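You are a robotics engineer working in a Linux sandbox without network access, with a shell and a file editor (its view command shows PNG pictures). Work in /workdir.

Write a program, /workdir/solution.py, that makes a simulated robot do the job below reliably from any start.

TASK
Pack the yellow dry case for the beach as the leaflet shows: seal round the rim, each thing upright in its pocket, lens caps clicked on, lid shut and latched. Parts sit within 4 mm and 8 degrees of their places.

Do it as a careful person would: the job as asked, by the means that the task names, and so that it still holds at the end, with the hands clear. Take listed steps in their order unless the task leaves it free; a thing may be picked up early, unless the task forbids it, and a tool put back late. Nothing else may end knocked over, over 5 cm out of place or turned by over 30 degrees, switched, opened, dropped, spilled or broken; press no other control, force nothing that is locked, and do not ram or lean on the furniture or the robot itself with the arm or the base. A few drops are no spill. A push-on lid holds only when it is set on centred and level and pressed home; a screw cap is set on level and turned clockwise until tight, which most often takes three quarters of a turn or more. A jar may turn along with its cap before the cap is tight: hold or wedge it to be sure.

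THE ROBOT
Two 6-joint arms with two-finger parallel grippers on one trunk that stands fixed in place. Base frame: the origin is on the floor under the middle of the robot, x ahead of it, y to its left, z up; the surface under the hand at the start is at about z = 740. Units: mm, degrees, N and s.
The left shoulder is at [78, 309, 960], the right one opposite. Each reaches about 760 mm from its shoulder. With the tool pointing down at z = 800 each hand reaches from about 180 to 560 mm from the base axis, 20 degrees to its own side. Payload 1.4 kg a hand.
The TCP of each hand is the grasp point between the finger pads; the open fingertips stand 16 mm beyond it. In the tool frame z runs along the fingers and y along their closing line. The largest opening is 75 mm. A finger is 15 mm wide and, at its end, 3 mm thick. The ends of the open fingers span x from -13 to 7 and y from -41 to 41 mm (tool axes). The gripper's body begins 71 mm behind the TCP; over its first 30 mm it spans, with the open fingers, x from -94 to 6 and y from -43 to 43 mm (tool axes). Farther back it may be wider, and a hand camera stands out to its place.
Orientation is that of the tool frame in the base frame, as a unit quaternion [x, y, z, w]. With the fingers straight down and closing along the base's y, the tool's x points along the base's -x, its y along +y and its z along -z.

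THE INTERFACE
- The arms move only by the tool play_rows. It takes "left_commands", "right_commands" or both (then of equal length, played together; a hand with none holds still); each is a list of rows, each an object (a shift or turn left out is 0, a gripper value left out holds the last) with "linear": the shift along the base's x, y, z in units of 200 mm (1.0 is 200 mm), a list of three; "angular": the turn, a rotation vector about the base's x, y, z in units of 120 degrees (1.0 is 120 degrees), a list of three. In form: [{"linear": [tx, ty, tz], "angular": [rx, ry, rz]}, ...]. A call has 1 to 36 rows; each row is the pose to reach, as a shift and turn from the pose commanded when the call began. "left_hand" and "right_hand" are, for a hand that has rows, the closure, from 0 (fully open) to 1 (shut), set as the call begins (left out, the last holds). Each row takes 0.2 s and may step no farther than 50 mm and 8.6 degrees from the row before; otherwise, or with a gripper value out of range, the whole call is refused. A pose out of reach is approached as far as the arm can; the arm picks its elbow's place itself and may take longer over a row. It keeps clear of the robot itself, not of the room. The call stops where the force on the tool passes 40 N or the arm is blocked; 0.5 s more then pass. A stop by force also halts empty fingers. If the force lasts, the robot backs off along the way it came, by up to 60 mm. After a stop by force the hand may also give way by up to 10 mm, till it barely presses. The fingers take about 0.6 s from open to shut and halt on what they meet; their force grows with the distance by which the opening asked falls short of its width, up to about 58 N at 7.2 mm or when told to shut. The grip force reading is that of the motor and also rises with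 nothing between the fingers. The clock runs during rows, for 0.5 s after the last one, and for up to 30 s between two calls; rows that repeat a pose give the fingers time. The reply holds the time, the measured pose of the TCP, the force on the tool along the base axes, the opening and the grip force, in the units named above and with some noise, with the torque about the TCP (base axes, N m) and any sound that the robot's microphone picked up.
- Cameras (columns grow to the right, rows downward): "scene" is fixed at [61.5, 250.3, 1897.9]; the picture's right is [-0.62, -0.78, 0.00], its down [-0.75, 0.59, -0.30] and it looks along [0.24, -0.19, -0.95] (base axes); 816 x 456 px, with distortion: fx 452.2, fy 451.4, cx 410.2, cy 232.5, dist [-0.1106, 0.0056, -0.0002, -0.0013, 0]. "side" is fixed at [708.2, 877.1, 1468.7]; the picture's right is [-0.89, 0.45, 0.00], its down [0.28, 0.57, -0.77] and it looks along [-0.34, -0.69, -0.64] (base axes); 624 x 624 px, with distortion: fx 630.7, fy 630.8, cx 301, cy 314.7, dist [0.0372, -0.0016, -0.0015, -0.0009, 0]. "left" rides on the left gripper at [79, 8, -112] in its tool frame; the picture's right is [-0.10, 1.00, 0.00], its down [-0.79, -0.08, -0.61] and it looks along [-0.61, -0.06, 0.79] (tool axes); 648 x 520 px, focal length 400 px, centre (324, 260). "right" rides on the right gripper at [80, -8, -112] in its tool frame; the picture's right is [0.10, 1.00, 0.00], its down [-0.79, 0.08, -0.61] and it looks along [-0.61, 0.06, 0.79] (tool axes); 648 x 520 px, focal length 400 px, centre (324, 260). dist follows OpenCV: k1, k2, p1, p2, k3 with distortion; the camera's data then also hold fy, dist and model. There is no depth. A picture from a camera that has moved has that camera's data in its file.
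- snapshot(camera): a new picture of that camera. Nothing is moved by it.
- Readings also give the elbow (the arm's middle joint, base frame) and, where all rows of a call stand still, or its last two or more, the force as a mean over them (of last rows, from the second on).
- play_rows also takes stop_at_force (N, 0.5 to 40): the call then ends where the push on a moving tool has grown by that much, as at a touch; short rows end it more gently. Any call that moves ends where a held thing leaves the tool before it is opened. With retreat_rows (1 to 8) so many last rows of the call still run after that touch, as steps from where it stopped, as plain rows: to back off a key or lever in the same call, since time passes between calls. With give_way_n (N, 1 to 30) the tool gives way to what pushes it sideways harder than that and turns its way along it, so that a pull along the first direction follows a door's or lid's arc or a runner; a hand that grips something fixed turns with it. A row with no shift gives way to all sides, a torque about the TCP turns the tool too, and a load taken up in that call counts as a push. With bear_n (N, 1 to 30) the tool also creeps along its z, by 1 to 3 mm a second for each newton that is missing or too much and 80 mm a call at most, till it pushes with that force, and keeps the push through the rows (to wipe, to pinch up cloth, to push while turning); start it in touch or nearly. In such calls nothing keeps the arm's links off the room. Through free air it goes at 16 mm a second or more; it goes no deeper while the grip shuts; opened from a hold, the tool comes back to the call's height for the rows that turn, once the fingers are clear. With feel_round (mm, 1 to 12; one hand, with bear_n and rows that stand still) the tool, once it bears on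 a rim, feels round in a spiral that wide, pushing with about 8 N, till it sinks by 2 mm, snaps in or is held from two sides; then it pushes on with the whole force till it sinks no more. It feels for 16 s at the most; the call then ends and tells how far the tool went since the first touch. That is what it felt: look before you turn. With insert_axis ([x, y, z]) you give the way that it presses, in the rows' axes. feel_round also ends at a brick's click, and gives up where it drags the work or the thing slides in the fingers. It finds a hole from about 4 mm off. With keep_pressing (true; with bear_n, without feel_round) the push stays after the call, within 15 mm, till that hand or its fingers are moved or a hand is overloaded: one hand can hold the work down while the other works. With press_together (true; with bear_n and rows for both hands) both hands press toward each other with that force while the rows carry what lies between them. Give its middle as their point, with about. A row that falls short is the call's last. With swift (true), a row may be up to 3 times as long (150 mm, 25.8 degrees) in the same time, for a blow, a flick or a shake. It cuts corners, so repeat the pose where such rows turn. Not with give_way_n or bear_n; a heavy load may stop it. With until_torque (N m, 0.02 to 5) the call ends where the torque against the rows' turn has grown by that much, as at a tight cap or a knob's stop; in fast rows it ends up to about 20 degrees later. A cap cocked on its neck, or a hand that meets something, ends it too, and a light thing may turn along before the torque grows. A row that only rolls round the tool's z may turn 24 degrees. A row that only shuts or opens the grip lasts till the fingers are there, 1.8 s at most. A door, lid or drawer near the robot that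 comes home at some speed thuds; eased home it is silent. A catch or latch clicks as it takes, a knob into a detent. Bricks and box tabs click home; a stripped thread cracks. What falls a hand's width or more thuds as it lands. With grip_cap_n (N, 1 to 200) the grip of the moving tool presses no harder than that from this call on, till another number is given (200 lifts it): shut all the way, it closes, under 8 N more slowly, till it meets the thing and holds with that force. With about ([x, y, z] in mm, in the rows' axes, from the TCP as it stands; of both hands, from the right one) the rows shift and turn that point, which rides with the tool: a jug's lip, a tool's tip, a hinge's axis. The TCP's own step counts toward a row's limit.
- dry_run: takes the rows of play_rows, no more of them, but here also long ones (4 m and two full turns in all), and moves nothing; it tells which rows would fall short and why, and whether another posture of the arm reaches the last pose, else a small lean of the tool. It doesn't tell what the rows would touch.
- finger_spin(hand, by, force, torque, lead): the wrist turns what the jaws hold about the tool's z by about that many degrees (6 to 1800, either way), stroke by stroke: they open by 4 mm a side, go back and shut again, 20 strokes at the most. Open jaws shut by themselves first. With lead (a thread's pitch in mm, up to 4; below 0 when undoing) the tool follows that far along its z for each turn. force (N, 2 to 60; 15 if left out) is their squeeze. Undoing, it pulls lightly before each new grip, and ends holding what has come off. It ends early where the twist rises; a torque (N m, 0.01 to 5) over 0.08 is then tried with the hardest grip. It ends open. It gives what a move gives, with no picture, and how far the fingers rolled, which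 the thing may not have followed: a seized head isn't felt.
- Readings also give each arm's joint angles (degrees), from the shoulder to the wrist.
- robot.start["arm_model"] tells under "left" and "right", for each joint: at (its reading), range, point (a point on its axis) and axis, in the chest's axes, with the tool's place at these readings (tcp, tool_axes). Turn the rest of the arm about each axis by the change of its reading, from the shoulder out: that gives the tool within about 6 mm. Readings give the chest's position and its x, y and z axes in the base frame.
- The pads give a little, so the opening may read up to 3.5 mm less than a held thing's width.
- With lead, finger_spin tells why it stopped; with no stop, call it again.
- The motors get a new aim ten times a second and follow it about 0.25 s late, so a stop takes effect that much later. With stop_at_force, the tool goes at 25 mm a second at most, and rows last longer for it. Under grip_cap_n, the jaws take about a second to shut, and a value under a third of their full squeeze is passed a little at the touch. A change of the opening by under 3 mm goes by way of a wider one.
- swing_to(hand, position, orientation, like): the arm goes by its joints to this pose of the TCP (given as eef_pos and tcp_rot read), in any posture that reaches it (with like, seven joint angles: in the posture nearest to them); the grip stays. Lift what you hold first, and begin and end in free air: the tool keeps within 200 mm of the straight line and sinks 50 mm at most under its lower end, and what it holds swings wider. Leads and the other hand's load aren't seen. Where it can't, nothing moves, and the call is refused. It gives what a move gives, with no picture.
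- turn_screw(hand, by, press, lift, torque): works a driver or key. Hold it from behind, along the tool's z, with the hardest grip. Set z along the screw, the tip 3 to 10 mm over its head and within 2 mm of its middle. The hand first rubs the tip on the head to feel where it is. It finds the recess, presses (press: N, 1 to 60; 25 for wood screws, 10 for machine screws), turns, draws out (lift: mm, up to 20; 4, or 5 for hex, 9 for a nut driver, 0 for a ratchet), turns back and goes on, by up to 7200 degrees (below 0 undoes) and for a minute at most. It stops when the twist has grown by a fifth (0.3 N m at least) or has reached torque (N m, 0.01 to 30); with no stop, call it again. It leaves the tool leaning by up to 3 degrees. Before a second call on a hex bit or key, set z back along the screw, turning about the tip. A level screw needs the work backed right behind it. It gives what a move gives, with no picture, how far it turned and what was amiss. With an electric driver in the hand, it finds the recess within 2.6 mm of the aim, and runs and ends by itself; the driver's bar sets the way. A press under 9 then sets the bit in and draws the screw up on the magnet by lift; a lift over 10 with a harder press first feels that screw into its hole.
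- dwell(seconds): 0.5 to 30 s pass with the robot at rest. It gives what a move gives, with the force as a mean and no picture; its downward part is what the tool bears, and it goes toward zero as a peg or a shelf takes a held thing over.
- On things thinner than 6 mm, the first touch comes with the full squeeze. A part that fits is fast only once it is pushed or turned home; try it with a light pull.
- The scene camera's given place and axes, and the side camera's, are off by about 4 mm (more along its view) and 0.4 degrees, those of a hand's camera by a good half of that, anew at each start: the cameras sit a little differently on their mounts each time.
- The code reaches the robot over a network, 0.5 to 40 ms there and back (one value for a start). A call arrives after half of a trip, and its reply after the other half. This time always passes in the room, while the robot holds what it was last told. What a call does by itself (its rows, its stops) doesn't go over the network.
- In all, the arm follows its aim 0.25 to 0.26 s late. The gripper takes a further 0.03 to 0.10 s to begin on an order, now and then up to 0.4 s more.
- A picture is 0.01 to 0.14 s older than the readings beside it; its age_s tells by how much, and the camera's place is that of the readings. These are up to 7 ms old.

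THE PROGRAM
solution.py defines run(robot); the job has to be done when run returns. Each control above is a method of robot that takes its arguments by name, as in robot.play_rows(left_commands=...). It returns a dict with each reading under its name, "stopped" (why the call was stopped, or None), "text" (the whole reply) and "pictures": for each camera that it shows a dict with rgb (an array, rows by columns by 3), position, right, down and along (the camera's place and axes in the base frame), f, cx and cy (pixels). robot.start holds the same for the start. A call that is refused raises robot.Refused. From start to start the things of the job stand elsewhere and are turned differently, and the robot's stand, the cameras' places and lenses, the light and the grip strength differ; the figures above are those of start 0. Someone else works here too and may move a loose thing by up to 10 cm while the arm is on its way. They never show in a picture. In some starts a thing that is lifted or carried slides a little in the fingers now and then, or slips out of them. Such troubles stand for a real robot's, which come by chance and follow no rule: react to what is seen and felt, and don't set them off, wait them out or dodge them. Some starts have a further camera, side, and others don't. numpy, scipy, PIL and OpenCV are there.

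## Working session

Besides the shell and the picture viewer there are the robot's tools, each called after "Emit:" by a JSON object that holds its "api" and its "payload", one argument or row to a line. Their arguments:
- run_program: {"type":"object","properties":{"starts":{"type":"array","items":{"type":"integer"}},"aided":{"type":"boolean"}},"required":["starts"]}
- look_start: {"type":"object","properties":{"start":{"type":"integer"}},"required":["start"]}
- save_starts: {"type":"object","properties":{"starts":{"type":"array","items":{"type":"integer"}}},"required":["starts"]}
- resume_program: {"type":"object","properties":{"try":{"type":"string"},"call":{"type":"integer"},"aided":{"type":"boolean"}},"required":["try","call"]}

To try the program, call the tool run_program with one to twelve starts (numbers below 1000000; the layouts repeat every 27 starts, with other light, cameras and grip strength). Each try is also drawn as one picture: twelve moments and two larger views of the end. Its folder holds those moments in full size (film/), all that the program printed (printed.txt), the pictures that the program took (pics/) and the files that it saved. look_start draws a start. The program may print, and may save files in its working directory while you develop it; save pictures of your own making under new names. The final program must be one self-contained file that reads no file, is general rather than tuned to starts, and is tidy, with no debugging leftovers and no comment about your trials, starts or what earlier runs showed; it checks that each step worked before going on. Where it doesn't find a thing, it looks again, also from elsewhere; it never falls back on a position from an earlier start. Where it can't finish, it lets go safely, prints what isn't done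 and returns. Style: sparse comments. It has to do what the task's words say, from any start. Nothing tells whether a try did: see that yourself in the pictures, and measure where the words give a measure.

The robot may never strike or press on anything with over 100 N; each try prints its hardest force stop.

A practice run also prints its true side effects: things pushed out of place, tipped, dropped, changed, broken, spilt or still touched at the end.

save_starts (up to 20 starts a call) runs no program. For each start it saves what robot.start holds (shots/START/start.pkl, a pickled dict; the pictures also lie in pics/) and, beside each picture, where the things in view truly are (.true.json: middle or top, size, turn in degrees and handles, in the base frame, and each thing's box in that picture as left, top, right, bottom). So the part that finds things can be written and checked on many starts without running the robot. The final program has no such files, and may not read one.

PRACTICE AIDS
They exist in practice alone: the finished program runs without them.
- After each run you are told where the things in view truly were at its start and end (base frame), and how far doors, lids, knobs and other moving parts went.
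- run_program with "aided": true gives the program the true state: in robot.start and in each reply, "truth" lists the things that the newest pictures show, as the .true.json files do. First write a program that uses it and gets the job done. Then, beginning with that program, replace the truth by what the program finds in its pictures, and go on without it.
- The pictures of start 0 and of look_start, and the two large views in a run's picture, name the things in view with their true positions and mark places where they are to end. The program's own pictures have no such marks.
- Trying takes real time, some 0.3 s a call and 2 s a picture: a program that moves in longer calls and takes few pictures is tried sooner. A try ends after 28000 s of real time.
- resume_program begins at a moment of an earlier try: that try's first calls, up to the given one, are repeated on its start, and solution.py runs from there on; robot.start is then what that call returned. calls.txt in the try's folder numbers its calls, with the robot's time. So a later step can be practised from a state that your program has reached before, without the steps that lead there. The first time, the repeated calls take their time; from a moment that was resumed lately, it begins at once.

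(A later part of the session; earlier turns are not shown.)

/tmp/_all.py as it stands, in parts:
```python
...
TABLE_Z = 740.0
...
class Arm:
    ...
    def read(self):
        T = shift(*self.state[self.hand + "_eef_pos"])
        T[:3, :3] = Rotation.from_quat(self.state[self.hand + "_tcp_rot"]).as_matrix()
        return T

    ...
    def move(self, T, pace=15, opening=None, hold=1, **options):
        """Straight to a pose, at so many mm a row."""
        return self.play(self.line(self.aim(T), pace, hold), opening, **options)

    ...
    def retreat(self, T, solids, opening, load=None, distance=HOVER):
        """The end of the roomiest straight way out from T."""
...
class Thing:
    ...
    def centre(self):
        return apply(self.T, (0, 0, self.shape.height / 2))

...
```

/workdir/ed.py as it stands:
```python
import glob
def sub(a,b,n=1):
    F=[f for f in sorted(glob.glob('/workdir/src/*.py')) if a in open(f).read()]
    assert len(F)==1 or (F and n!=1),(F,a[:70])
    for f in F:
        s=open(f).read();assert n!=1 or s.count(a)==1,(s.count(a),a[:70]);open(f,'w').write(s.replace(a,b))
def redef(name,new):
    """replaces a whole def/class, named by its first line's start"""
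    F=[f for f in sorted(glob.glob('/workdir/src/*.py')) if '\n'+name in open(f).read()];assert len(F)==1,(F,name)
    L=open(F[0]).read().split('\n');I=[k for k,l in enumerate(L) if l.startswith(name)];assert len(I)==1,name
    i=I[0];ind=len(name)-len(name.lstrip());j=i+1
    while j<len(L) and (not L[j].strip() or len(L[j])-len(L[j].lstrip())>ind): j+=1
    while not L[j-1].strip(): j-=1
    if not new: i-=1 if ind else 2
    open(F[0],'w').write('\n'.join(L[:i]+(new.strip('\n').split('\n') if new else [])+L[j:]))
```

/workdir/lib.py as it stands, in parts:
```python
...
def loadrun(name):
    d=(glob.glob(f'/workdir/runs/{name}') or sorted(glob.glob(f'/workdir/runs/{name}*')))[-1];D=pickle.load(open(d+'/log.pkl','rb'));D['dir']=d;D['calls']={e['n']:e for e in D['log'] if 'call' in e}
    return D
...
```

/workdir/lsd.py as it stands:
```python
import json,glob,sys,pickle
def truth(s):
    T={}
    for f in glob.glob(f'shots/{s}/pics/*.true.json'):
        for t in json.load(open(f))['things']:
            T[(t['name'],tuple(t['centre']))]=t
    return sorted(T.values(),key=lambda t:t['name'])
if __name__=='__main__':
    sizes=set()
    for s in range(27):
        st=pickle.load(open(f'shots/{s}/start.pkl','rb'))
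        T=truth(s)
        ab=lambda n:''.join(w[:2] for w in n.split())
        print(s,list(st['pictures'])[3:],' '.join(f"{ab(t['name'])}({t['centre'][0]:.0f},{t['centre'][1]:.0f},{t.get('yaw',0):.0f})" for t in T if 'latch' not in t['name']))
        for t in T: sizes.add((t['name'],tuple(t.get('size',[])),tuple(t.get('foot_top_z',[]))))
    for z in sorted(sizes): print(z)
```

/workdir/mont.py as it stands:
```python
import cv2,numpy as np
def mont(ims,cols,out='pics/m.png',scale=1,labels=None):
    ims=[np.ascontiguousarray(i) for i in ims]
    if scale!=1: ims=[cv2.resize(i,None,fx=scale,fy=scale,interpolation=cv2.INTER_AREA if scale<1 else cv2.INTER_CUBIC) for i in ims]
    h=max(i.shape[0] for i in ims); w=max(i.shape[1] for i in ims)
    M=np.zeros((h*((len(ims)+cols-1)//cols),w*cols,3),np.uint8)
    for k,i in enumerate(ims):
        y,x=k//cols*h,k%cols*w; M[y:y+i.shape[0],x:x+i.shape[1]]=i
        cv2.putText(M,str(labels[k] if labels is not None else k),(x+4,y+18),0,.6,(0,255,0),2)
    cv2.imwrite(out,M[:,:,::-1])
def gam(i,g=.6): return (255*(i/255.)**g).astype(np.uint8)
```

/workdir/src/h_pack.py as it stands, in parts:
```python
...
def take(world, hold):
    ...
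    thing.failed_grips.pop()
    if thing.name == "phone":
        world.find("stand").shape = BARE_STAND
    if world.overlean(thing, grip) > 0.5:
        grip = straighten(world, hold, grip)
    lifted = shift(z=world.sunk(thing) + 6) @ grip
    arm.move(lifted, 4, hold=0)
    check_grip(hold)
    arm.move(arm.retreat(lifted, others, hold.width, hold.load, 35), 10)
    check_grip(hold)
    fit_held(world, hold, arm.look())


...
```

```bash
cd /workdir && ls runs/042_start1037/pics | grep png | tr '\n' ' '; python3 - <<'E'
from lib import *
D=loadrun('042_start1042')
for n in range(262,275):
    e=D['calls'][n];r=e['reply']
    if 'right_eef_pos' in r: print(n,e['call'],len(e['args'].get('right_commands',[])),r['right_eef_pos'],r['right_wrist_force'],r['right_grip_width'],r['right_grip_force'],r['stopped'],[(x['centre'],x.get('tilt')) for x in r.get('truth',[]) if x['name']=='spare phone'])
E
```

```text
000_left.png 000_right.png 000_scene.png 000_side.png 004_scene.png 010_left.png 013_left.png 016_left.png 019_left.png 022_left.png 026_right.png 029_right.png 031_right.png 034_right.png 037_right.png 039_right.png 042_right.png 044_right.png 048_left.png 050_left.png 053_left.png 055_left.png 061_scene.png 064_left.png 071_left.png 081_scene.png 086_left.png 091_scene.png 096_right.png 104_right.png 107_right.png 111_right.png 115_right.png 129_right.png 131_right.png 140_scene.png 143_left.png 156_left.png 159_left.png 167_scene.png 177_right.png 179_right.png 263 play_rows 24 [171.4, -299.0, 1068.9] [0.4, 0.0, 0.8] 24.6 0.1 None [([664.0, -213.0, 779.0], 0)]
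265 play_rows 22 [641.3, -252.2, 864.0] [-0.2, -0.5, 0.9] 71.4 0.1 None [([664.0, -213.0, 779.0], 0)]
267 play_rows 3 [642.7, -250.5, 850.3] [-6.3, 1.2, -0.1] 46.4 0.1 None [([664.0, -213.0, 779.0], 0)]
268 play_rows 7 [650.2, -240.3, 812.0] [5.3, -0.9, 0.5] 46.4 0.1 None [([664.0, -213.0, 779.0], 0)]
269 play_rows 5 [650.9, -239.5, 809.6] [2.0, -1.0, 0.7] 46.4 0.1 None [([664.0, -213.0, 779.0], 0)]
270 play_rows 5 [651.7, -240.3, 812.1] [-5.5, 0.9, 0.7] 46.4 0.0 None [([664.0, -213.0, 779.0], 0)]
271 play_rows 5 [650.9, -240.2, 811.3] [-4.8, 0.0, 1.7] 8.6 59.8 None [([660.0, -212.0, 780.0], 14)]
272 play_rows 5 [648.1, -240.4, 824.3] [14.3, -3.3, -3.8] 8.6 59.9 None [([657.0, -214.0, 791.0], 13)]
273 play_rows 5 [635.8, -245.6, 858.1] [12.7, -3.1, -1.7] 0.0 46.1 None [([695.0, -219.0, 769.0], 84)]
274 play_rows 1 [636.5, -245.5, 858.2] [-5.8, 1.3, -0.5] 0.0 46.0 stopped in row 1 (right hand): the held thing left the tool; the commanded pose is now the measured one [([707.0, -220.0, 755.0], 109)]
```

```bash
cd /workdir && python3 - <<'E'
exec(open('ed.py').read())
sub('''    arm.move(arm.retreat(lifted, others, hold.width, hold.load, 35), 10)
''','''    may_be_hooked = thing.name == "seal" and thing.centre[2] > TABLE_Z + 15
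    arm.move(arm.retreat(lifted, others, hold.width, hold.load, 110 if may_be_hooked else 35), 10)
''')
E
for s in 1036 1045 1039 1038; do grep -B6 -A3 "needs another grasp" runs/042_start$s/o.txt | grep -E "plan|elsewhere|spot name=(canister|card) " | cut -c1-150; echo; done; awk '$1>=361 && $1<=385' runs/042_start1054/o.txt | cut -c1-200 | grep -v "spot "; grep -c "needs another grasp" runs/04[01]*/o.txt | tr '\n' ' ' | sed 's/runs\///g; s/\/o.txt//g'
```

```text
401 plan name=canister hand=right cost=1.1 passes=0 tilt=20
403 spot name=canister radius=0 merit=0.82 q=0.27/79
403 spot name=canister radius=40 merit=1.34 q=0.81/56
403 spot name=card reader radius=0 merit=1.9 q=0.96/44
403 elsewhere d=[47. 36. 2.7 -0. 0.1 0. ] room=25.0 slack=52.2
408 plan name=canister hand=right cost=1.1 passes=0 tilt=20
410 spot name=canister radius=0 merit=0.87 q=0.32/78
410 spot name=canister radius=40 merit=1.6 q=0.76/75
410 elsewhere d=[24.3 18.8 -2.2 0.1 -0.1 -0. ] room=18.7 slack=32.0
415 plan name=canister hand=right cost=1.2 passes=0 tilt=20
417 spot name=canister radius=0 merit=1.49 q=0.83/79

453 plan name=canister hand=left cost=0.8 passes=0 tilt=5
455 spot name=canister radius=0 merit=0.55 q=0.00/0
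455 spot name=canister radius=40 merit=1.27 q=0.66/35
455 spot name=card reader radius=0 merit=1.67 q=0.85/51
455 elsewhere d=[39. 25.8 -0.5 0. -0. -0. ] room=18.9 slack=39.8
460 plan name=canister hand=left cost=0.8 passes=0 tilt=5
462 spot name=canister radius=0 merit=0.94 q=0.39/72
462 spot name=canister radius=40 merit=1.49 q=0.93/54
462 elsewhere d=[-38. -28.6 0.9 -0.1 0.1 0. ] room=-20.2 slack=35.3
467 plan name=canister hand=left cost=2.1 passes=0 tilt=15
469 spot name=canister radius=0 merit=1.56 q=0.73/60

398 plan name=canister hand=right cost=0.8 passes=0 tilt=0
401 spot name=canister radius=0 merit=0.87 q=0.32/72
401 spot name=canister radius=40 merit=1.6 q=0.86/61
401 elsewhere d=[37.8 -37.7 0.5 -0.2 -0.1 0. ] room=25.0 slack=37.1
407 plan name=canister hand=right cost=0.8 passes=0 tilt=0
409 spot name=canister radius=0 merit=1.53 q=0.86/69

480 plan name=card hand=right cost=8.7 passes=0 tilt=40
482 spot name=card q=0.64/21
482 elsewhere d=[2. 0.6 0.8 -0.8 6.4 -0.1] room=4.9 slack=-0.5
487 plan name=card hand=right cost=15.4 passes=0 tilt=35

361 held name=battery kept=0.94 slid=0.95 d=[0.7 -0.2 1. 0.1 0.6 -0.3] wide=[0.6 1.2 0.9] q=0.94/127
361 FAULT k=0 of=23
363 SETBACK why=the right arm was stopped on its way: the held thing left the tool
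364 swing at=75.5 lead=[1.2 1.7 -0.5] width=43.8
365 swing at=78.0 lead=[1.4 1.8 -0.2] width=43.8
366 swing at=81.5 lead=[1.5 3.3 -0.8] width=43.8
367 swing at=96.5 lead=[1.1 1.4 -0.6] width=43.8
368 swing at=110.5 lead=[0.3 0.9 0.3] width=43.8
369 swing at=123.0 lead=[0.4 1.2 -0.9] width=43.8
375 TEXT right hand out of reach, approached as far as the arm can: row 28 (row 28: joint 4 at its end (1 is at the shoulder); short by 3.0 mm and 2.0 degrees)
376 SETBACK why=the right arm was stopped on its way: out of reach
379 ck 
381 changes at=[[733.0, -132.0]] odds=[10.6]
385 plan name=battery hand=right cost=11.9 passes=0 tilt=55
040_start1005:0 040_start1012:0 040_start1013:0 040_start1014:0 040_start1015:4 040_start1016:0 040_start1017:0 040_start1018:0 040_start1019:0 040_start1020:0 040_start1021:0 040_start1022:0 041_start1023:0 041_start1024:0 041_start1025:1 041_start1026:0 041_start1027:0 041_start1028:0 041_start1029:2 041_start1030:0 041_start1031:0 041_start1033:0 041_start1034:0 041_start1035:0 
```

```bash
cd /workdir && rm -rf src_v12 && cp -r src src_v12 && python3 - solution.py < final.py && python3 -c "import solution" && grep -nE "NOTE|open\(|pickle|truth" solution.py; head -30 solution.py
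```

```text
unused {'__init__', '_', 'run'}
undefined set()
2894 lines; over 120: 0
"""Packs the dry case in the leaflet's order, shuts the lid and latches it.

The scene camera finds the things roughly. The hand cameras fit edge models of the
case and of each thing; the case also serves as the target that calibrates the arms.
Lengths are in mm, angles in degrees, poses are 4 x 4 matrices.
"""
import heapq
import itertools
from contextlib import suppress
from copy import copy
from functools import lru_cache

import cv2
import numpy as np
from numpy.linalg import inv, norm
from scipy.sparse.csgraph import dijkstra
from scipy.spatial import ConvexHull
from scipy.spatial.transform import Rotation

RAD = np.pi / 180
HANDS = ("left", "right")
TABLE_Z = 740.0
HOVER = 55.0


# ---------------------------------------------------------------- geometry

def rot(axis, angle):
    """Rotation about axis 0, 1 or 2; the angle may be an array."""
    a = np.asarray(angle, float) * RAD
```

Emit:
{"api": "run_program", "payload": {
  "starts": [2000,2001,2002,2003,2004,2005,2006,2007,2008,2009,2010,2011]
}}

```text
start 2000: the program ran to its end; ended at 1042 s after 504 calls; force stops 0; side effects: none; picture: runs/043_start2000/film.png
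truly, at the start (base frame, mm): dry case middle [468.0, 100.0, 766.0], turned -90.0 degrees; wide lens middle [402.0, 665.0, 767.0], turned -75.0 degrees; macro lens middle [609.0, 536.0, 771.0], turned 83.0 degrees; spare phone middle [573.0, -228.0, 779.0], turned -94.0 degrees; camera card middle [526.0, -185.0, 762.0], turned -94.0 degrees; camera card middle [520.0, -265.0, 762.0], turned -94.0 degrees; orange power bank middle [390.0, -133.0, 769.0], turned -49.0 degrees; spare battery middle [358.0, -385.0, 766.0], turned 20.0 degrees; spare battery middle [644.0, -166.0, 766.0], turned 104.0 degrees; spare battery middle [345.0, -212.0, 766.0], turned -91.0 degrees; pocket card reader middle [529.0, -108.0, 763.0], turned -130.0 degrees; silica gel canister middle [308.0, -136.0, 763.0], turned 105.0 degrees; case seal middle [687.0, 348.0, 746.0], turned -1.0 degrees; large lens cap middle [442.0, 419.0, 746.0], turned -90.0 degrees; small lens cap middle [360.0, 558.0, 746.0], turned 71.0 degrees; left dry case latch middle [342.0, 168.0, 769.0], turned to 65.0 degrees (shut 0.0, open 65.0)
truly, at the end (base frame, mm): dry case middle [465.0, 102.0, 766.0], turned -91.0 degrees; wide lens middle [506.0, 185.0, 779.0], turned 75.0 degrees; macro lens middle [427.0, 186.0, 783.0], turned -23.0 degrees; spare phone middle [520.0, 62.0, 785.0], turned -91.0 degrees; camera card middle [439.0, 3.0, 779.0], turned -91.0 degrees; camera card middle [407.0, 5.0, 779.0], turned -91.0 degrees; orange power bank middle [476.0, 85.0, 781.0], turned -91.0 degrees; spare battery middle [422.0, 100.0, 778.0], turned 88.0 degrees; spare battery middle [421.0, 71.0, 778.0], turned 88.0 degrees; spare battery middle [423.0, 130.0, 778.0], turned -91.0 degrees; pocket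 card reader middle [420.0, 41.0, 775.0], turned -90.0 degrees; silica gel canister middle [475.0, 4.0, 775.0], turned 29.0 degrees; case seal middle [465.0, 102.0, 782.0], turned -91.0 degrees; large lens cap middle [506.0, 185.0, 806.0], turned -17.0 degrees; small lens cap middle [427.0, 186.0, 814.0], turned 71.0 degrees; left dry case latch middle [362.0, 172.0, 787.0], turned to 0.0 degrees (shut 0.0, open 65.0)
truly, parts that move: left dry case latch turns from 0 (shut) to 65 (open) degrees: 65 at the start, 0 to 65 on the way, 0 at the end; right dry case latch turns from 0 (shut) to 65 (open) degrees: 65 at the start, 0 to 65 on the way, 0 at the end; dry case lid turns from 0 (shut) to 122 (open) degrees: 122 at the start, -0 to 122 on the way, -0 at the end
The case is packed, shut and latched.

start 2001: the program ran to its end; ended at 1336 s after 605 calls; force stops 0; side effects: none; picture: runs/043_start2001/film.png
truly, at the start (base frame, mm): dry case middle [557.0, 212.0, 766.0], turned -44.0 degrees; wide lens middle [330.0, 779.0, 767.0], turned -23.0 degrees; macro lens middle [348.0, 440.0, 771.0], turned -178.0 degrees; spare phone middle [553.0, -142.0, 779.0], turned -109.0 degrees; camera card middle [519.0, -88.0, 762.0], turned -109.0 degrees; camera card middle [493.0, -163.0, 762.0], turned -109.0 degrees; orange power bank middle [395.0, -224.0, 769.0], turned 3.0 degrees; spare battery middle [407.0, -47.0, 766.0], turned 21.0 degrees; spare battery middle [342.0, -284.0, 766.0], turned -133.0 degrees; spare battery middle [547.0, -13.0, 766.0], turned 110.0 degrees; pocket card reader middle [283.0, 270.0, 763.0], turned -45.0 degrees; silica gel canister middle [404.0, -133.0, 763.0], turned -100.0 degrees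; case seal middle [588.0, 638.0, 746.0], turned -52.0 degrees; large lens cap middle [342.0, 540.0, 746.0], turned -13.0 degrees; small lens cap middle [328.0, 357.0, 746.0], turned -47.0 degrees; left dry case latch middle [421.0, 169.0, 769.0], turned to 65.0 degrees (shut 0.0, open 65.0)
truly, at the end (base frame, mm): dry case middle [557.0, 212.0, 766.0], turned -44.0 degrees; wide lens middle [524.0, 299.0, 779.0], turned -22.0 degrees; macro lens middle [468.0, 241.0, 783.0], turned 138.0 degrees; spare phone middle [624.0, 226.0, 785.0], turned -44.0 degrees; camera card middle [611.0, 127.0, 779.0], turned -44.0 degrees; camera card middle [589.0, 104.0, 779.0], turned -44.0 degrees; orange power bank middle [577.0, 209.0, 781.0], turned -44.0 degrees; spare battery middle [508.0, 200.0, 778.0], turned 136.0 degrees; spare battery middle [550.0, 158.0, 778.0], turned -44.0 degrees; spare battery middle [529.0, 179.0, 778.0], turned 136.0 degrees; pocket card reader middle [572.0, 137.0, 775.0], turned 136.0 degrees; silica gel canister middle [637.0, 152.0, 775.0], turned -24.0 degrees; case seal middle [558.0, 212.0, 782.0], turned -44.0 degrees; large lens cap middle [524.0, 299.0, 806.0], turned 79.0 degrees; small lens cap middle [468.0, 241.0, 814.0], turned -31.0 degrees; left dry case latch middle [436.0, 184.0, 787.0], turned to 0.0 degrees (shut 0.0, open 65.0)
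truly, parts that move: left dry case latch turns from 0 (shut) to 65 (open) degrees: 65 at the start, -0 to 65 on the way, 0 at the end; right dry case latch turns from 0 (shut) to 65 (open) degrees: 65 at the start, 0 to 65 on the way, 0.1 at the end; dry case lid turns from 0 (shut) to 122 (open) degrees: 122 at the start, -0 to 122 on the way, -0 at the end
The case is packed, shut and latched.

start 2002: the program ran to its end; ended at 983 s after 482 calls; force stops 0; side effects: none; picture: runs/043_start2002/film.png
truly, at the start (base frame, mm): dry case middle [493.0, 154.0, 766.0], turned -93.0 degrees; wide lens middle [343.0, 633.0, 767.0], turned 171.0 degrees; macro lens middle [316.0, 413.0, 771.0], turned 95.0 degrees; spare phone middle [562.0, -166.0, 779.0], turned -87.0 degrees; camera card middle [510.0, -129.0, 762.0], turned -87.0 degrees; orange power bank middle [388.0, -56.0, 769.0], turned -76.0 degrees; spare battery middle [320.0, 23.0, 766.0], turned -143.0 degrees; spare battery middle [524.0, -27.0, 766.0], turned -124.0 degrees; spare battery middle [588.0, -32.0, 766.0], turned -139.0 degrees; pocket card reader middle [417.0, -216.0, 763.0], turned 128.0 degrees; silica gel canister middle [451.0, -108.0, 763.0], turned 151.0 degrees; case seal middle [694.0, 514.0, 746.0], turned 43.0 degrees; large lens cap middle [453.0, 550.0, 746.0], turned 46.0 degrees; small lens cap middle [398.0, 347.0, 746.0], turned -106.0 degrees; left dry case latch middle [370.0, 228.0, 769.0], turned to 65.0 degrees (shut 0.0, open 65.0); right dry case latch middle [364.0, 92.0, 769.0], turned to 65.0 degrees (shut 0.0, open 65.0)
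truly, at the end (base frame, mm): dry case middle [493.0, 154.0, 766.0], turned -92.0 degrees; wide lens middle [537.0, 237.0, 779.0], turned -87.0 degrees; macro lens middle [456.0, 239.0, 783.0], turned 3.0 degrees; spare phone middle [547.0, 115.0, 785.0], turned -92.0 degrees; camera card middle [466.0, 57.0, 779.0], turned -92.0 degrees; camera card middle [432.0, 59.0, 779.0], turned -92.0 degrees; orange power bank middle [503.0, 139.0, 781.0], turned -92.0 degrees; spare battery middle [450.0, 183.0, 778.0], turned -92.0 degrees; spare battery middle [450.0, 153.0, 778.0], turned -92.0 degrees; spare battery middle [449.0, 126.0, 778.0], turned -93.0 degrees; pocket card reader middle [446.0, 94.0, 775.0], turned 88.0 degrees; silica gel canister middle [501.0, 56.0, 775.0], turned 121.0 degrees; case seal middle [493.0, 153.0, 782.0], turned 88.0 degrees; large lens cap middle [537.0, 237.0, 806.0], turned 14.0 degrees; small lens cap middle [456.0, 239.0, 814.0], turned -2.0 degrees; left dry case latch middle [392.0, 226.0, 787.0], turned to 0.0 degrees (shut 0.0, open 65.0)
truly, parts that move: left dry case latch turns from 0 (shut) to 65 (open) degrees: 65 at the start, 0 to 65 on the way, 0 at the end; right dry case latch turns from 0 (shut) to 65 (open) degrees: 65 at the start, -0 to 65 on the way, 0 at the end; dry case lid turns from 0 (shut) to 122 (open) degrees: 122 at the start, -0 to 122 on the way, -0 at the end
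The case is packed, shut and latched.

start 2003: the program ran to its end; ended at 1207 s after 517 calls; force stops 0; side effects: none; picture: runs/043_start2003/film.png
truly, at the start (base frame, mm): dry case middle [468.0, 100.0, 766.0], turned -90.0 degrees; wide lens middle [309.0, 238.0, 767.0], turned 27.0 degrees; macro lens middle [340.0, 532.0, 771.0], turned 90.0 degrees; spare phone middle [601.0, -167.0, 779.0], turned -111.0 degrees; camera card middle [568.0, -112.0, 762.0], turned -111.0 degrees; camera card middle [540.0, -187.0, 762.0], turned -111.0 degrees; orange power bank middle [475.0, -132.0, 769.0], turned -83.0 degrees; spare battery middle [336.0, -274.0, 766.0], turned -139.0 degrees; spare battery middle [285.0, 158.0, 766.0], turned 92.0 degrees; spare battery middle [526.0, -341.0, 766.0], turned -147.0 degrees; pocket card reader middle [298.0, -180.0, 763.0], turned 179.0 degrees; silica gel canister middle [438.0, -273.0, 763.0], turned -104.0 degrees; case seal middle [571.0, 443.0, 746.0], turned 33.0 degrees; large lens cap middle [307.0, 633.0, 746.0], turned 161.0 degrees; small lens cap middle [302.0, -2.0, 746.0], turned -17.0 degrees; left dry case latch middle [342.0, 168.0, 769.0], turned to 65.0 degrees (shut 0.0, open 65.0)
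truly, at the end (base frame, mm): dry case middle [468.0, 100.0, 766.0], turned -90.0 degrees; wide lens middle [508.0, 185.0, 779.0], turned 41.0 degrees; macro lens middle [427.0, 184.0, 783.0], turned 0.0 degrees; spare phone middle [524.0, 61.0, 785.0], turned -89.0 degrees; camera card middle [411.0, 2.0, 779.0], turned -90.0 degrees; camera card middle [445.0, 1.0, 779.0], turned -90.0 degrees; orange power bank middle [480.0, 84.0, 781.0], turned -90.0 degrees; spare battery middle [424.0, 99.0, 778.0], turned -90.0 degrees; spare battery middle [424.0, 127.0, 778.0], turned 90.0 degrees; spare battery middle [424.0, 69.0, 778.0], turned -90.0 degrees; pocket card reader middle [425.0, 39.0, 775.0], turned 90.0 degrees; silica gel canister middle [479.0, 3.0, 775.0], turned 138.0 degrees; case seal middle [469.0, 99.0, 782.0], turned 90.0 degrees; large lens cap middle [508.0, 185.0, 806.0], turned -64.0 degrees; small lens cap middle [427.0, 184.0, 814.0], turned 148.0 degrees; left dry case latch middle [363.0, 168.0, 787.0], turned to 0.0 degrees (shut 0.0, open 65.0)
truly, parts that move: left dry case latch turns from 0 (shut) to 65 (open) degrees: 65 at the start, 0 to 65 on the way, 0 at the end; right dry case latch turns from 0 (shut) to 65 (open) degrees: 65 at the start, -0 to 65 on the way, 0 at the end; dry case lid turns from 0 (shut) to 122 (open) degrees: 122 at the start, -0 to 122 on the way, -0 at the end
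The case is packed, shut and latched.

start 2004: the program ran to its end; ended at 1020 s after 492 calls; force stops 0; side effects: none; picture: runs/043_start2004/film.png
truly, at the start (base frame, mm): dry case middle [442.0, 109.0, 766.0], turned -94.0 degrees; wide lens middle [267.0, 645.0, 767.0], turned 23.0 degrees; macro lens middle [298.0, 331.0, 771.0], turned 109.0 degrees; spare phone middle [547.0, -208.0, 779.0], turned -65.0 degrees; camera card middle [484.0, -193.0, 762.0], turned -65.0 degrees; camera card middle [518.0, -266.0, 762.0], turned -65.0 degrees; orange power bank middle [247.0, 27.0, 769.0], turned -67.0 degrees; spare battery middle [299.0, -119.0, 766.0], turned -174.0 degrees; spare battery middle [241.0, -236.0, 766.0], turned -15.0 degrees; spare battery middle [361.0, -80.0, 766.0], turned 55.0 degrees; pocket card reader middle [456.0, -370.0, 763.0], turned 14.0 degrees; silica gel canister middle [335.0, -327.0, 763.0], turned -103.0 degrees; case seal middle [590.0, 411.0, 746.0], turned -17.0 degrees; large lens cap middle [296.0, 452.0, 746.0], turned 124.0 degrees; small lens cap middle [236.0, 248.0, 746.0], turned -74.0 degrees; left dry case latch middle [322.0, 185.0, 769.0], turned to 65.0 degrees (shut 0.0, open 65.0)
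truly, at the end (base frame, mm): dry case middle [442.0, 108.0, 766.0], turned -93.0 degrees; wide lens middle [486.0, 190.0, 779.0], turned -58.0 degrees; macro lens middle [406.0, 195.0, 783.0], turned 16.0 degrees; spare phone middle [496.0, 66.0, 785.0], turned -93.0 degrees; camera card middle [411.0, 12.0, 779.0], turned -93.0 degrees; camera card middle [381.0, 14.0, 779.0], turned -93.0 degrees; orange power bank middle [452.0, 92.0, 781.0], turned -93.0 degrees; spare battery middle [399.0, 139.0, 778.0], turned -93.0 degrees; spare battery middle [397.0, 80.0, 778.0], turned -93.0 degrees; spare battery middle [398.0, 108.0, 778.0], turned -93.0 degrees; pocket card reader middle [395.0, 49.0, 775.0], turned 86.0 degrees; silica gel canister middle [448.0, 9.0, 775.0], turned 44.0 degrees; case seal middle [442.0, 109.0, 782.0], turned -93.0 degrees; large lens cap middle [486.0, 190.0, 806.0], turned 15.0 degrees; small lens cap middle [406.0, 195.0, 814.0], turned -153.0 degrees; left dry case latch middle [342.0, 182.0, 787.0], turned to 0.0 degrees (shut 0.0, open 65.0)
truly, parts that move: left dry case latch turns from 0 (shut) to 65 (open) degrees: 65 at the start, 0 to 65 on the way, 0 at the end; dry case lid turns from 0 (shut) to 122 (open) degrees: 122 at the start, -0 to 122 on the way, -0 at the end; right dry case latch turns from 0 (shut) to 65 (open) degrees: 65 at the start, 0 to 65 on the way, 0 at the end
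The case is packed, shut and latched.

start 2005: the program ran to its end; ended at 1096 s after 537 calls; force stops 0; side effects: none; picture: runs/043_start2005/film.png
truly, at the start (base frame, mm): dry case middle [520.0, 104.0, 766.0], turned -104.0 degrees; wide lens middle [321.0, 610.0, 767.0], turned 27.0 degrees; macro lens middle [332.0, 335.0, 771.0], turned 11.0 degrees; spare phone middle [546.0, -272.0, 779.0], turned -105.0 degrees; camera card middle [508.0, -220.0, 762.0], turned -105.0 degrees; camera card middle [487.0, -297.0, 762.0], turned -105.0 degrees; orange power bank middle [363.0, -104.0, 769.0], turned -21.0 degrees; spare battery middle [376.0, -303.0, 766.0], turned 54.0 degrees; spare battery middle [327.0, -406.0, 766.0], turned 107.0 degrees; spare battery middle [641.0, -134.0, 766.0], turned 0.0 degrees; pocket card reader middle [492.0, -95.0, 763.0], turned 59.0 degrees; silica gel canister middle [373.0, -185.0, 763.0], turned -21.0 degrees; case seal middle [639.0, 503.0, 746.0], turned -30.0 degrees; large lens cap middle [407.0, 519.0, 746.0], turned -91.0 degrees; small lens cap middle [298.0, 190.0, 746.0], turned 167.0 degrees; right dry case latch middle [382.0, 68.0, 769.0], turned to 65.0 degrees (shut 0.0, open 65.0)
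truly, at the end (base frame, mm): dry case middle [521.0, 103.0, 766.0], turned -104.0 degrees; wide lens middle [579.0, 175.0, 779.0], turned 12.0 degrees; macro lens middle [501.0, 193.0, 783.0], turned -93.0 degrees; spare phone middle [566.0, 54.0, 785.0], turned -104.0 degrees; camera card middle [442.0, 22.0, 779.0], turned -104.0 degrees; camera card middle [475.0, 15.0, 779.0], turned -104.0 degrees; orange power bank middle [528.0, 84.0, 781.0], turned 76.0 degrees; spare battery middle [478.0, 113.0, 778.0], turned 76.0 degrees; spare battery middle [486.0, 140.0, 778.0], turned -105.0 degrees; spare battery middle [471.0, 84.0, 778.0], turned 76.0 degrees; pocket card reader middle [463.0, 54.0, 775.0], turned 76.0 degrees; silica gel canister middle [509.0, 5.0, 775.0], turned 10.0 degrees; case seal middle [521.0, 103.0, 782.0], turned -104.0 degrees; large lens cap middle [579.0, 175.0, 806.0], turned -119.0 degrees; small lens cap middle [501.0, 193.0, 814.0], turned -102.0 degrees; left dry case latch middle [436.0, 194.0, 787.0], turned to 0.0 degrees (shut 0.0, open 65.0)
truly, parts that move: right dry case latch turns from 0 (shut) to 65 (open) degrees: 65 at the start, -0 to 65 on the way, 0 at the end; left dry case latch turns from 0 (shut) to 65 (open) degrees: 65 at the start, 0 to 65 on the way, 0 at the end; dry case lid turns from 0 (shut) to 122 (open) degrees: 122 at the start, -0 to 122 on the way, -0 at the end
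The case is packed, shut and latched.

start 2006: the program ran to its end; ended at 1044 s after 496 calls; force stops 0; side effects: none; picture: runs/043_start2006/film.png
truly, at the start (base frame, mm): dry case middle [435.0, 107.0, 766.0], turned -90.0 degrees; wide lens middle [249.0, 626.0, 767.0], turned 145.0 degrees; macro lens middle [273.0, 244.0, 771.0], turned -6.0 degrees; spare phone middle [514.0, -232.0, 779.0], turned -93.0 degrees; camera card middle [466.0, -189.0, 762.0], turned -93.0 degrees; camera card middle [462.0, -269.0, 762.0], turned -93.0 degrees; orange power bank middle [315.0, -202.0, 769.0], turned -151.0 degrees; spare battery middle [590.0, -91.0, 766.0], turned 41.0 degrees; spare battery middle [295.0, 4.0, 766.0], turned 15.0 degrees; spare battery middle [307.0, -74.0, 766.0], turned 20.0 degrees; pocket card reader middle [429.0, -348.0, 763.0], turned -82.0 degrees; silica gel canister middle [407.0, -250.0, 763.0], turned 173.0 degrees; case seal middle [484.0, 395.0, 746.0], turned 0.0 degrees; large lens cap middle [269.0, 470.0, 746.0], turned -100.0 degrees; small lens cap middle [430.0, 564.0, 746.0], turned 42.0 degrees; left dry case latch middle [310.0, 175.0, 769.0], turned to 65.0 degrees (shut 0.0, open 65.0)
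truly, at the end (base frame, mm): dry case middle [436.0, 108.0, 766.0], turned -91.0 degrees; wide lens middle [477.0, 192.0, 779.0], turned 145.0 degrees; macro lens middle [396.0, 193.0, 783.0], turned 9.0 degrees; spare phone middle [491.0, 69.0, 785.0], turned -91.0 degrees; camera card middle [379.0, 10.0, 779.0], turned -91.0 degrees; camera card middle [411.0, 10.0, 779.0], turned -91.0 degrees; orange power bank middle [448.0, 92.0, 781.0], turned -91.0 degrees; spare battery middle [393.0, 78.0, 778.0], turned 89.0 degrees; spare battery middle [393.0, 135.0, 778.0], turned 89.0 degrees; spare battery middle [393.0, 107.0, 778.0], turned -91.0 degrees; pocket card reader middle [393.0, 47.0, 775.0], turned -91.0 degrees; silica gel canister middle [446.0, 11.0, 775.0], turned 98.0 degrees; case seal middle [436.0, 109.0, 782.0], turned -91.0 degrees; large lens cap middle [477.0, 192.0, 806.0], turned 170.0 degrees; small lens cap middle [396.0, 193.0, 814.0], turned -108.0 degrees; left dry case latch middle [333.0, 177.0, 787.0], turned to 0.0 degrees (shut 0.0, open 65.0)
truly, parts that move: left dry case latch turns from 0 (shut) to 65 (open) degrees: 65 at the start, 0 to 65 on the way, 0 at the end; dry case lid turns from 0 (shut) to 122 (open) degrees: 122 at the start, -0 to 122 on the way, -0 at the end; right dry case latch turns from 0 (shut) to 65 (open) degrees: 65 at the start, 0 to 65 on the way, 0 at the end
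The case is packed, shut and latched.

start 2007: the program ran to its end; ended at 1474 s after 629 calls; force stops 0; side effects: none; picture: runs/043_start2007/film.png
truly, at the start (base frame, mm): dry case middle [542.0, 171.0, 766.0], turned -82.0 degrees; wide lens middle [403.0, 689.0, 767.0], turned -151.0 degrees; macro lens middle [436.0, 391.0, 771.0], turned 102.0 degrees; spare phone middle [627.0, -77.0, 779.0], turned -63.0 degrees; camera card middle [564.0, -64.0, 762.0], turned -63.0 degrees; camera card middle [600.0, -135.0, 762.0], turned -63.0 degrees; orange power bank middle [438.0, -319.0, 769.0], turned 124.0 degrees; spare battery middle [375.0, 24.0, 766.0], turned 110.0 degrees; spare battery middle [383.0, -210.0, 766.0], turned 22.0 degrees; spare battery middle [516.0, -227.0, 766.0], turned 168.0 degrees; pocket card reader middle [375.0, -145.0, 763.0], turned 124.0 degrees; silica gel canister middle [424.0, -35.0, 763.0], turned -55.0 degrees; case seal middle [694.0, 556.0, 746.0], turned -73.0 degrees; large lens cap middle [478.0, 489.0, 746.0], turned -127.0 degrees; small lens cap middle [391.0, 529.0, 746.0], turned 160.0 degrees; left dry case latch middle [409.0, 220.0, 769.0], turned to 65.0 degrees (shut 0.0, open 65.0)
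truly, at the end (base frame, mm): dry case middle [542.0, 171.0, 766.0], turned -82.0 degrees; wide lens middle [570.0, 261.0, 779.0], turned 158.0 degrees; macro lens middle [490.0, 248.0, 783.0], turned 21.0 degrees; spare phone middle [604.0, 141.0, 785.0], turned -81.0 degrees; camera card middle [534.0, 71.0, 779.0], turned -81.0 degrees; camera card middle [501.0, 67.0, 779.0], turned -82.0 degrees; orange power bank middle [557.0, 157.0, 781.0], turned -82.0 degrees; spare battery middle [496.0, 191.0, 778.0], turned 98.0 degrees; spare battery middle [501.0, 163.0, 778.0], turned 98.0 degrees; spare battery middle [505.0, 135.0, 778.0], turned 99.0 degrees; pocket card reader middle [508.0, 104.0, 775.0], turned 98.0 degrees; silica gel canister middle [569.0, 75.0, 775.0], turned -77.0 degrees; case seal middle [542.0, 172.0, 782.0], turned -82.0 degrees; large lens cap middle [570.0, 261.0, 806.0], turned -150.0 degrees; small lens cap middle [490.0, 248.0, 814.0], turned -26.0 degrees; left dry case latch middle [429.0, 223.0, 787.0], turned to 0.0 degrees (shut 0.0, open 65.0)
truly, parts that move: left dry case latch turns from 0 (shut) to 65 (open) degrees: 65 at the start, 0 to 65 on the way, 0 at the end; right dry case latch turns from 0 (shut) to 65 (open) degrees: 65 at the start, 0 to 65 on the way, 0 at the end; dry case lid turns from 0 (shut) to 122 (open) degrees: 122 at the start, -0 to 122 on the way, -0 at the end
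The case is packed, shut and latched.

start 2008: the program ran to its end; ended at 1108 s after 542 calls; force stops 0; side effects: none; picture: runs/043_start2008/film.png
truly, at the start (base frame, mm): dry case middle [517.0, 3.0, 766.0], turned -85.0 degrees; wide lens middle [443.0, 529.0, 767.0], turned 8.0 degrees; macro lens middle [306.0, 365.0, 771.0], turned 155.0 degrees; spare phone middle [580.0, -344.0, 779.0], turned -82.0 degrees; camera card middle [525.0, -311.0, 762.0], turned -82.0 degrees; camera card middle [536.0, -390.0, 762.0], turned -82.0 degrees; orange power bank middle [336.0, -378.0, 769.0], turned -161.0 degrees; spare battery middle [355.0, -173.0, 766.0], turned 169.0 degrees; spare battery middle [404.0, -278.0, 766.0], turned 63.0 degrees; spare battery middle [408.0, -216.0, 766.0], turned -51.0 degrees; pocket card reader middle [458.0, -230.0, 763.0], turned -127.0 degrees; silica gel canister middle [352.0, -236.0, 763.0], turned -105.0 degrees; case seal middle [693.0, 285.0, 746.0], turned -176.0 degrees; large lens cap middle [341.0, 13.0, 746.0], turned -95.0 degrees; small lens cap middle [412.0, 243.0, 746.0], turned 2.0 degrees; left dry case latch middle [386.0, 60.0, 769.0], turned to 65.0 degrees (shut 0.0, open 65.0)
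truly, at the end (base frame, mm): dry case middle [517.0, 4.0, 766.0], turned -85.0 degrees; wide lens middle [550.0, 91.0, 779.0], turned -17.0 degrees; macro lens middle [468.0, 85.0, 783.0], turned -162.0 degrees; spare phone middle [576.0, -28.0, 785.0], turned -85.0 degrees; camera card middle [501.0, -95.0, 779.0], turned -85.0 degrees; camera card middle [471.0, -99.0, 779.0], turned -85.0 degrees; orange power bank middle [530.0, -11.0, 781.0], turned 95.0 degrees; spare battery middle [475.0, -3.0, 778.0], turned 95.0 degrees; spare battery middle [472.0, 26.0, 778.0], turned 95.0 degrees; spare battery middle [477.0, -30.0, 778.0], turned -85.0 degrees; pocket card reader middle [478.0, -61.0, 775.0], turned -85.0 degrees; silica gel canister middle [537.0, -92.0, 775.0], turned -84.0 degrees; case seal middle [517.0, 4.0, 782.0], turned 95.0 degrees; large lens cap middle [550.0, 91.0, 806.0], turned -150.0 degrees; small lens cap middle [468.0, 85.0, 814.0], turned 172.0 degrees; left dry case latch middle [407.0, 63.0, 787.0], turned to 0.0 degrees (shut 0.0, open 65.0)
truly, parts that move: left dry case latch turns from 0 (shut) to 65 (open) degrees: 65 at the start, 0 to 65 on the way, 0 at the end; right dry case latch turns from 0 (shut) to 65 (open) degrees: 65 at the start, 0 to 65 on the way, 0 at the end; dry case lid turns from 0 (shut) to 122 (open) degrees: 122 at the start, -0 to 122 on the way, -0 at the end
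The case is packed, shut and latched.

start 2009: the program ran to its end; ended at 1265 s after 565 calls; force stops 0; side effects: none; picture: runs/043_start2009/film.png
truly, at the start (base frame, mm): dry case middle [405.0, 26.0, 766.0], turned -9.0 degrees; wide lens middle [273.0, 536.0, 767.0], turned 113.0 degrees; macro lens middle [269.0, 320.0, 771.0], turned 26.0 degrees; spare phone middle [517.0, -264.0, 779.0], turned -92.0 degrees; camera card middle [469.0, -222.0, 762.0], turned -92.0 degrees; camera card middle [465.0, -302.0, 762.0], turned -92.0 degrees; orange power bank middle [324.0, -407.0, 769.0], turned -39.0 degrees; spare battery middle [354.0, -177.0, 766.0], turned 102.0 degrees; spare battery middle [299.0, -262.0, 766.0], turned 65.0 degrees; spare battery middle [259.0, -313.0, 766.0], turned -51.0 degrees; pocket card reader middle [361.0, -249.0, 763.0], turned 171.0 degrees; silica gel canister middle [577.0, -346.0, 763.0], turned -134.0 degrees; case seal middle [513.0, 393.0, 746.0], turned 32.0 degrees; large lens cap middle [281.0, 396.0, 746.0], turned -97.0 degrees; small lens cap middle [250.0, 240.0, 746.0], turned 83.0 degrees; dry case lid middle [432.0, 203.0, 859.0], turned to 122.0 degrees (shut 0.0, open 122.0)
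truly, at the end (base frame, mm): dry case middle [405.0, 27.0, 766.0], turned -9.0 degrees; wide lens middle [328.0, 77.0, 779.0], turned 153.0 degrees; macro lens middle [315.0, -1.0, 783.0], turned -12.0 degrees; spare phone middle [452.0, 75.0, 785.0], turned -9.0 degrees; camera card middle [494.0, -43.0, 779.0], turned -9.0 degrees; camera card middle [499.0, -13.0, 779.0], turned -9.0 degrees; orange power bank middle [422.0, 36.0, 781.0], turned -9.0 degrees; spare battery middle [430.0, -21.0, 778.0], turned -8.0 degrees; spare battery middle [371.0, -12.0, 778.0], turned 172.0 degrees; spare battery middle [400.0, -17.0, 778.0], turned -8.0 degrees; pocket card reader middle [461.0, -25.0, 775.0], turned 172.0 degrees; silica gel canister middle [504.0, 24.0, 775.0], turned -96.0 degrees; case seal middle [406.0, 27.0, 782.0], turned -9.0 degrees; large lens cap middle [328.0, 77.0, 806.0], turned 0.0 degrees; small lens cap middle [315.0, -1.0, 814.0], turned 16.0 degrees; left dry case latch middle [322.0, -66.0, 787.0], turned to 0.0 degrees (shut 0.0, open 65.0)
truly, parts that move: dry case lid turns from 0 (shut) to 122 (open) degrees: 122 at the start, -0 to 122 on the way, -0 at the end; left dry case latch turns from 0 (shut) to 65 (open) degrees: 65 at the start, 0 to 65 on the way, 0 at the end; right dry case latch turns from 0 (shut) to 65 (open) degrees: 65 at the start, 0.1 to 65 on the way, 0.1 at the end
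The case is packed, shut and latched.

start 2010: the program ran to its end; ended at 1023 s after 526 calls; force stops 0; side effects: none; picture: runs/043_start2010/film.png
truly, at the start (base frame, mm): dry case middle [510.0, 104.0, 766.0], turned -90.0 degrees; wide lens middle [456.0, 539.0, 767.0], turned 27.0 degrees; macro lens middle [426.0, 388.0, 771.0], turned -23.0 degrees; spare phone middle [665.0, -141.0, 779.0], turned -86.0 degrees; camera card middle [612.0, -105.0, 762.0], turned -86.0 degrees; camera card middle [618.0, -185.0, 762.0], turned -86.0 degrees; orange power bank middle [542.0, -336.0, 769.0], turned -23.0 degrees; spare battery middle [352.0, 126.0, 766.0], turned 68.0 degrees; spare battery middle [535.0, -160.0, 766.0], turned -38.0 degrees; spare battery middle [483.0, -99.0, 766.0], turned -60.0 degrees; pocket card reader middle [379.0, -122.0, 763.0], turned -91.0 degrees; silica gel canister middle [403.0, -312.0, 763.0], turned 32.0 degrees; case seal middle [678.0, 436.0, 746.0], turned -109.0 degrees; large lens cap middle [346.0, 298.0, 746.0], turned 160.0 degrees; small lens cap middle [432.0, 310.0, 746.0], turned 69.0 degrees; right dry case latch middle [384.0, 37.0, 769.0], turned to 65.0 degrees (shut 0.0, open 65.0)
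truly, at the end (base frame, mm): dry case middle [510.0, 105.0, 766.0], turned -90.0 degrees; wide lens middle [550.0, 188.0, 779.0], turned 146.0 degrees; macro lens middle [469.0, 188.0, 783.0], turned -114.0 degrees; spare phone middle [566.0, 67.0, 785.0], turned -90.0 degrees; camera card middle [454.0, 8.0, 779.0], turned -90.0 degrees; camera card middle [486.0, 6.0, 779.0], turned -90.0 degrees; orange power bank middle [521.0, 89.0, 781.0], turned 90.0 degrees; spare battery middle [467.0, 132.0, 778.0], turned 90.0 degrees; spare battery middle [466.0, 74.0, 778.0], turned 90.0 degrees; spare battery middle [466.0, 103.0, 778.0], turned -90.0 degrees; pocket card reader middle [465.0, 44.0, 775.0], turned -90.0 degrees; silica gel canister middle [522.0, 7.0, 775.0], turned 63.0 degrees; case seal middle [510.0, 105.0, 782.0], turned -90.0 degrees; large lens cap middle [550.0, 188.0, 806.0], turned 24.0 degrees; small lens cap middle [469.0, 188.0, 814.0], turned -13.0 degrees; left dry case latch middle [406.0, 173.0, 787.0], turned to 0.0 degrees (shut 0.0, open 65.0)
truly, parts that move: right dry case latch turns from 0 (shut) to 65 (open) degrees: 65 at the start, -0 to 65 on the way, 0 at the end; left dry case latch turns from 0 (shut) to 65 (open) degrees: 65 at the start, 0 to 65 on the way, 0 at the end; dry case lid turns from 0 (shut) to 122 (open) degrees: 122 at the start, -0 to 122 on the way, -0 at the end
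The case is packed, shut and latched.

start 2011: the program ran to its end; ended at 1017 s after 488 calls; force stops 0; side effects: none; picture: runs/043_start2011/film.png
truly, at the start (base frame, mm): dry case middle [414.0, -35.0, 766.0], turned -76.0 degrees; wide lens middle [266.0, 447.0, 767.0], turned 62.0 degrees; macro lens middle [224.0, 24.0, 771.0], turned 153.0 degrees; spare phone middle [505.0, -361.0, 779.0], turned -80.0 degrees; camera card middle [449.0, -330.0, 762.0], turned -80.0 degrees; camera card middle [463.0, -409.0, 762.0], turned -80.0 degrees; orange power bank middle [361.0, -453.0, 769.0], turned 57.0 degrees; spare battery middle [273.0, -236.0, 766.0], turned 88.0 degrees; spare battery middle [337.0, -242.0, 766.0], turned -98.0 degrees; spare battery middle [334.0, -377.0, 766.0], turned -85.0 degrees; pocket card reader middle [226.0, -130.0, 763.0], turned -145.0 degrees; silica gel canister middle [242.0, -299.0, 763.0], turned -147.0 degrees; case seal middle [572.0, 350.0, 746.0], turned 48.0 degrees; large lens cap middle [337.0, 230.0, 746.0], turned -99.0 degrees; small lens cap middle [263.0, 310.0, 746.0], turned -65.0 degrees; right dry case latch middle [308.0, -131.0, 769.0], turned to 65.0 degrees (shut 0.0, open 65.0)
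truly, at the end (base frame, mm): dry case middle [414.0, -35.0, 766.0], turned -76.0 degrees; wide lens middle [434.0, 55.0, 779.0], turned -74.0 degrees; macro lens middle [355.0, 38.0, 783.0], turned 77.0 degrees; spare phone middle [478.0, -58.0, 785.0], turned -76.0 degrees; camera card middle [415.0, -136.0, 779.0], turned -76.0 degrees; camera card middle [384.0, -142.0, 779.0], turned -76.0 degrees; orange power bank middle [430.0, -49.0, 781.0], turned -77.0 degrees; spare battery middle [380.0, -75.0, 778.0], turned -77.0 degrees; spare battery middle [372.0, -47.0, 778.0], turned 104.0 degrees; spare battery middle [366.0, -18.0, 778.0], turned -77.0 degrees; pocket card reader middle [388.0, -106.0, 775.0], turned -76.0 degrees; silica gel canister middle [450.0, -127.0, 775.0], turned 137.0 degrees; case seal middle [415.0, -35.0, 782.0], turned -76.0 degrees; large lens cap middle [434.0, 55.0, 806.0], turned -55.0 degrees; small lens cap middle [355.0, 38.0, 814.0], turned 70.0 degrees; right dry case latch middle [329.0, -126.0, 787.0], turned to 0.0 degrees (shut 0.0, open 65.0)
truly, parts that move: right dry case latch turns from 0 (shut) to 65 (open) degrees: 65 at the start, 0 to 65 on the way, 0 at the end; left dry case latch turns from 0 (shut) to 65 (open) degrees: 65 at the start, -0 to 65 on the way, 0 at the end; dry case lid turns from 0 (shut) to 122 (open) degrees: 122 at the start, -0 to 122 on the way, -0 at the end
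The case is packed, shut and latched.
```

```bash
cd /workdir && ls runs/043_start2001 runs/043_start2001/film && tail -5 runs/043_start2001/calls.txt | cut -c1-250; grep -ciE "thud" runs/043*/calls.txt | tr '\n' ' '; grep -iE "left the tool|stopped" runs/043*/calls.txt | cut -c1-220 | head -20
```

```text
runs/043_start2001:
calls.txt
film
film.png
pics
printed.txt
solution.py

runs/043_start2001/film:
00_0s.png
01_76s.png
02_131s.png
03_185s.png
04_285s.png
05_398s.png
06_581s.png
07_699s.png
08_847s.png
09_925s.png
10_1117s.png
11_1336s.png
601 1325.2 s play_rows
602 1326.8 s play_rows
603 1328.7 s play_rows
604 1333.9 s play_rows
605 1336.2 s play_rows
runs/043_start2000/calls.txt:0 runs/043_start2001/calls.txt:0 runs/043_start2002/calls.txt:0 runs/043_start2003/calls.txt:0 runs/043_start2004/calls.txt:0 runs/043_start2005/calls.txt:0 runs/043_start2006/calls.txt:0 runs/043_start2007/calls.txt:0 runs/043_start2008/calls.txt:0 runs/043_start2009/calls.txt:0 runs/043_start2010/calls.txt:0 runs/043_start2011/calls.txt:0 
```

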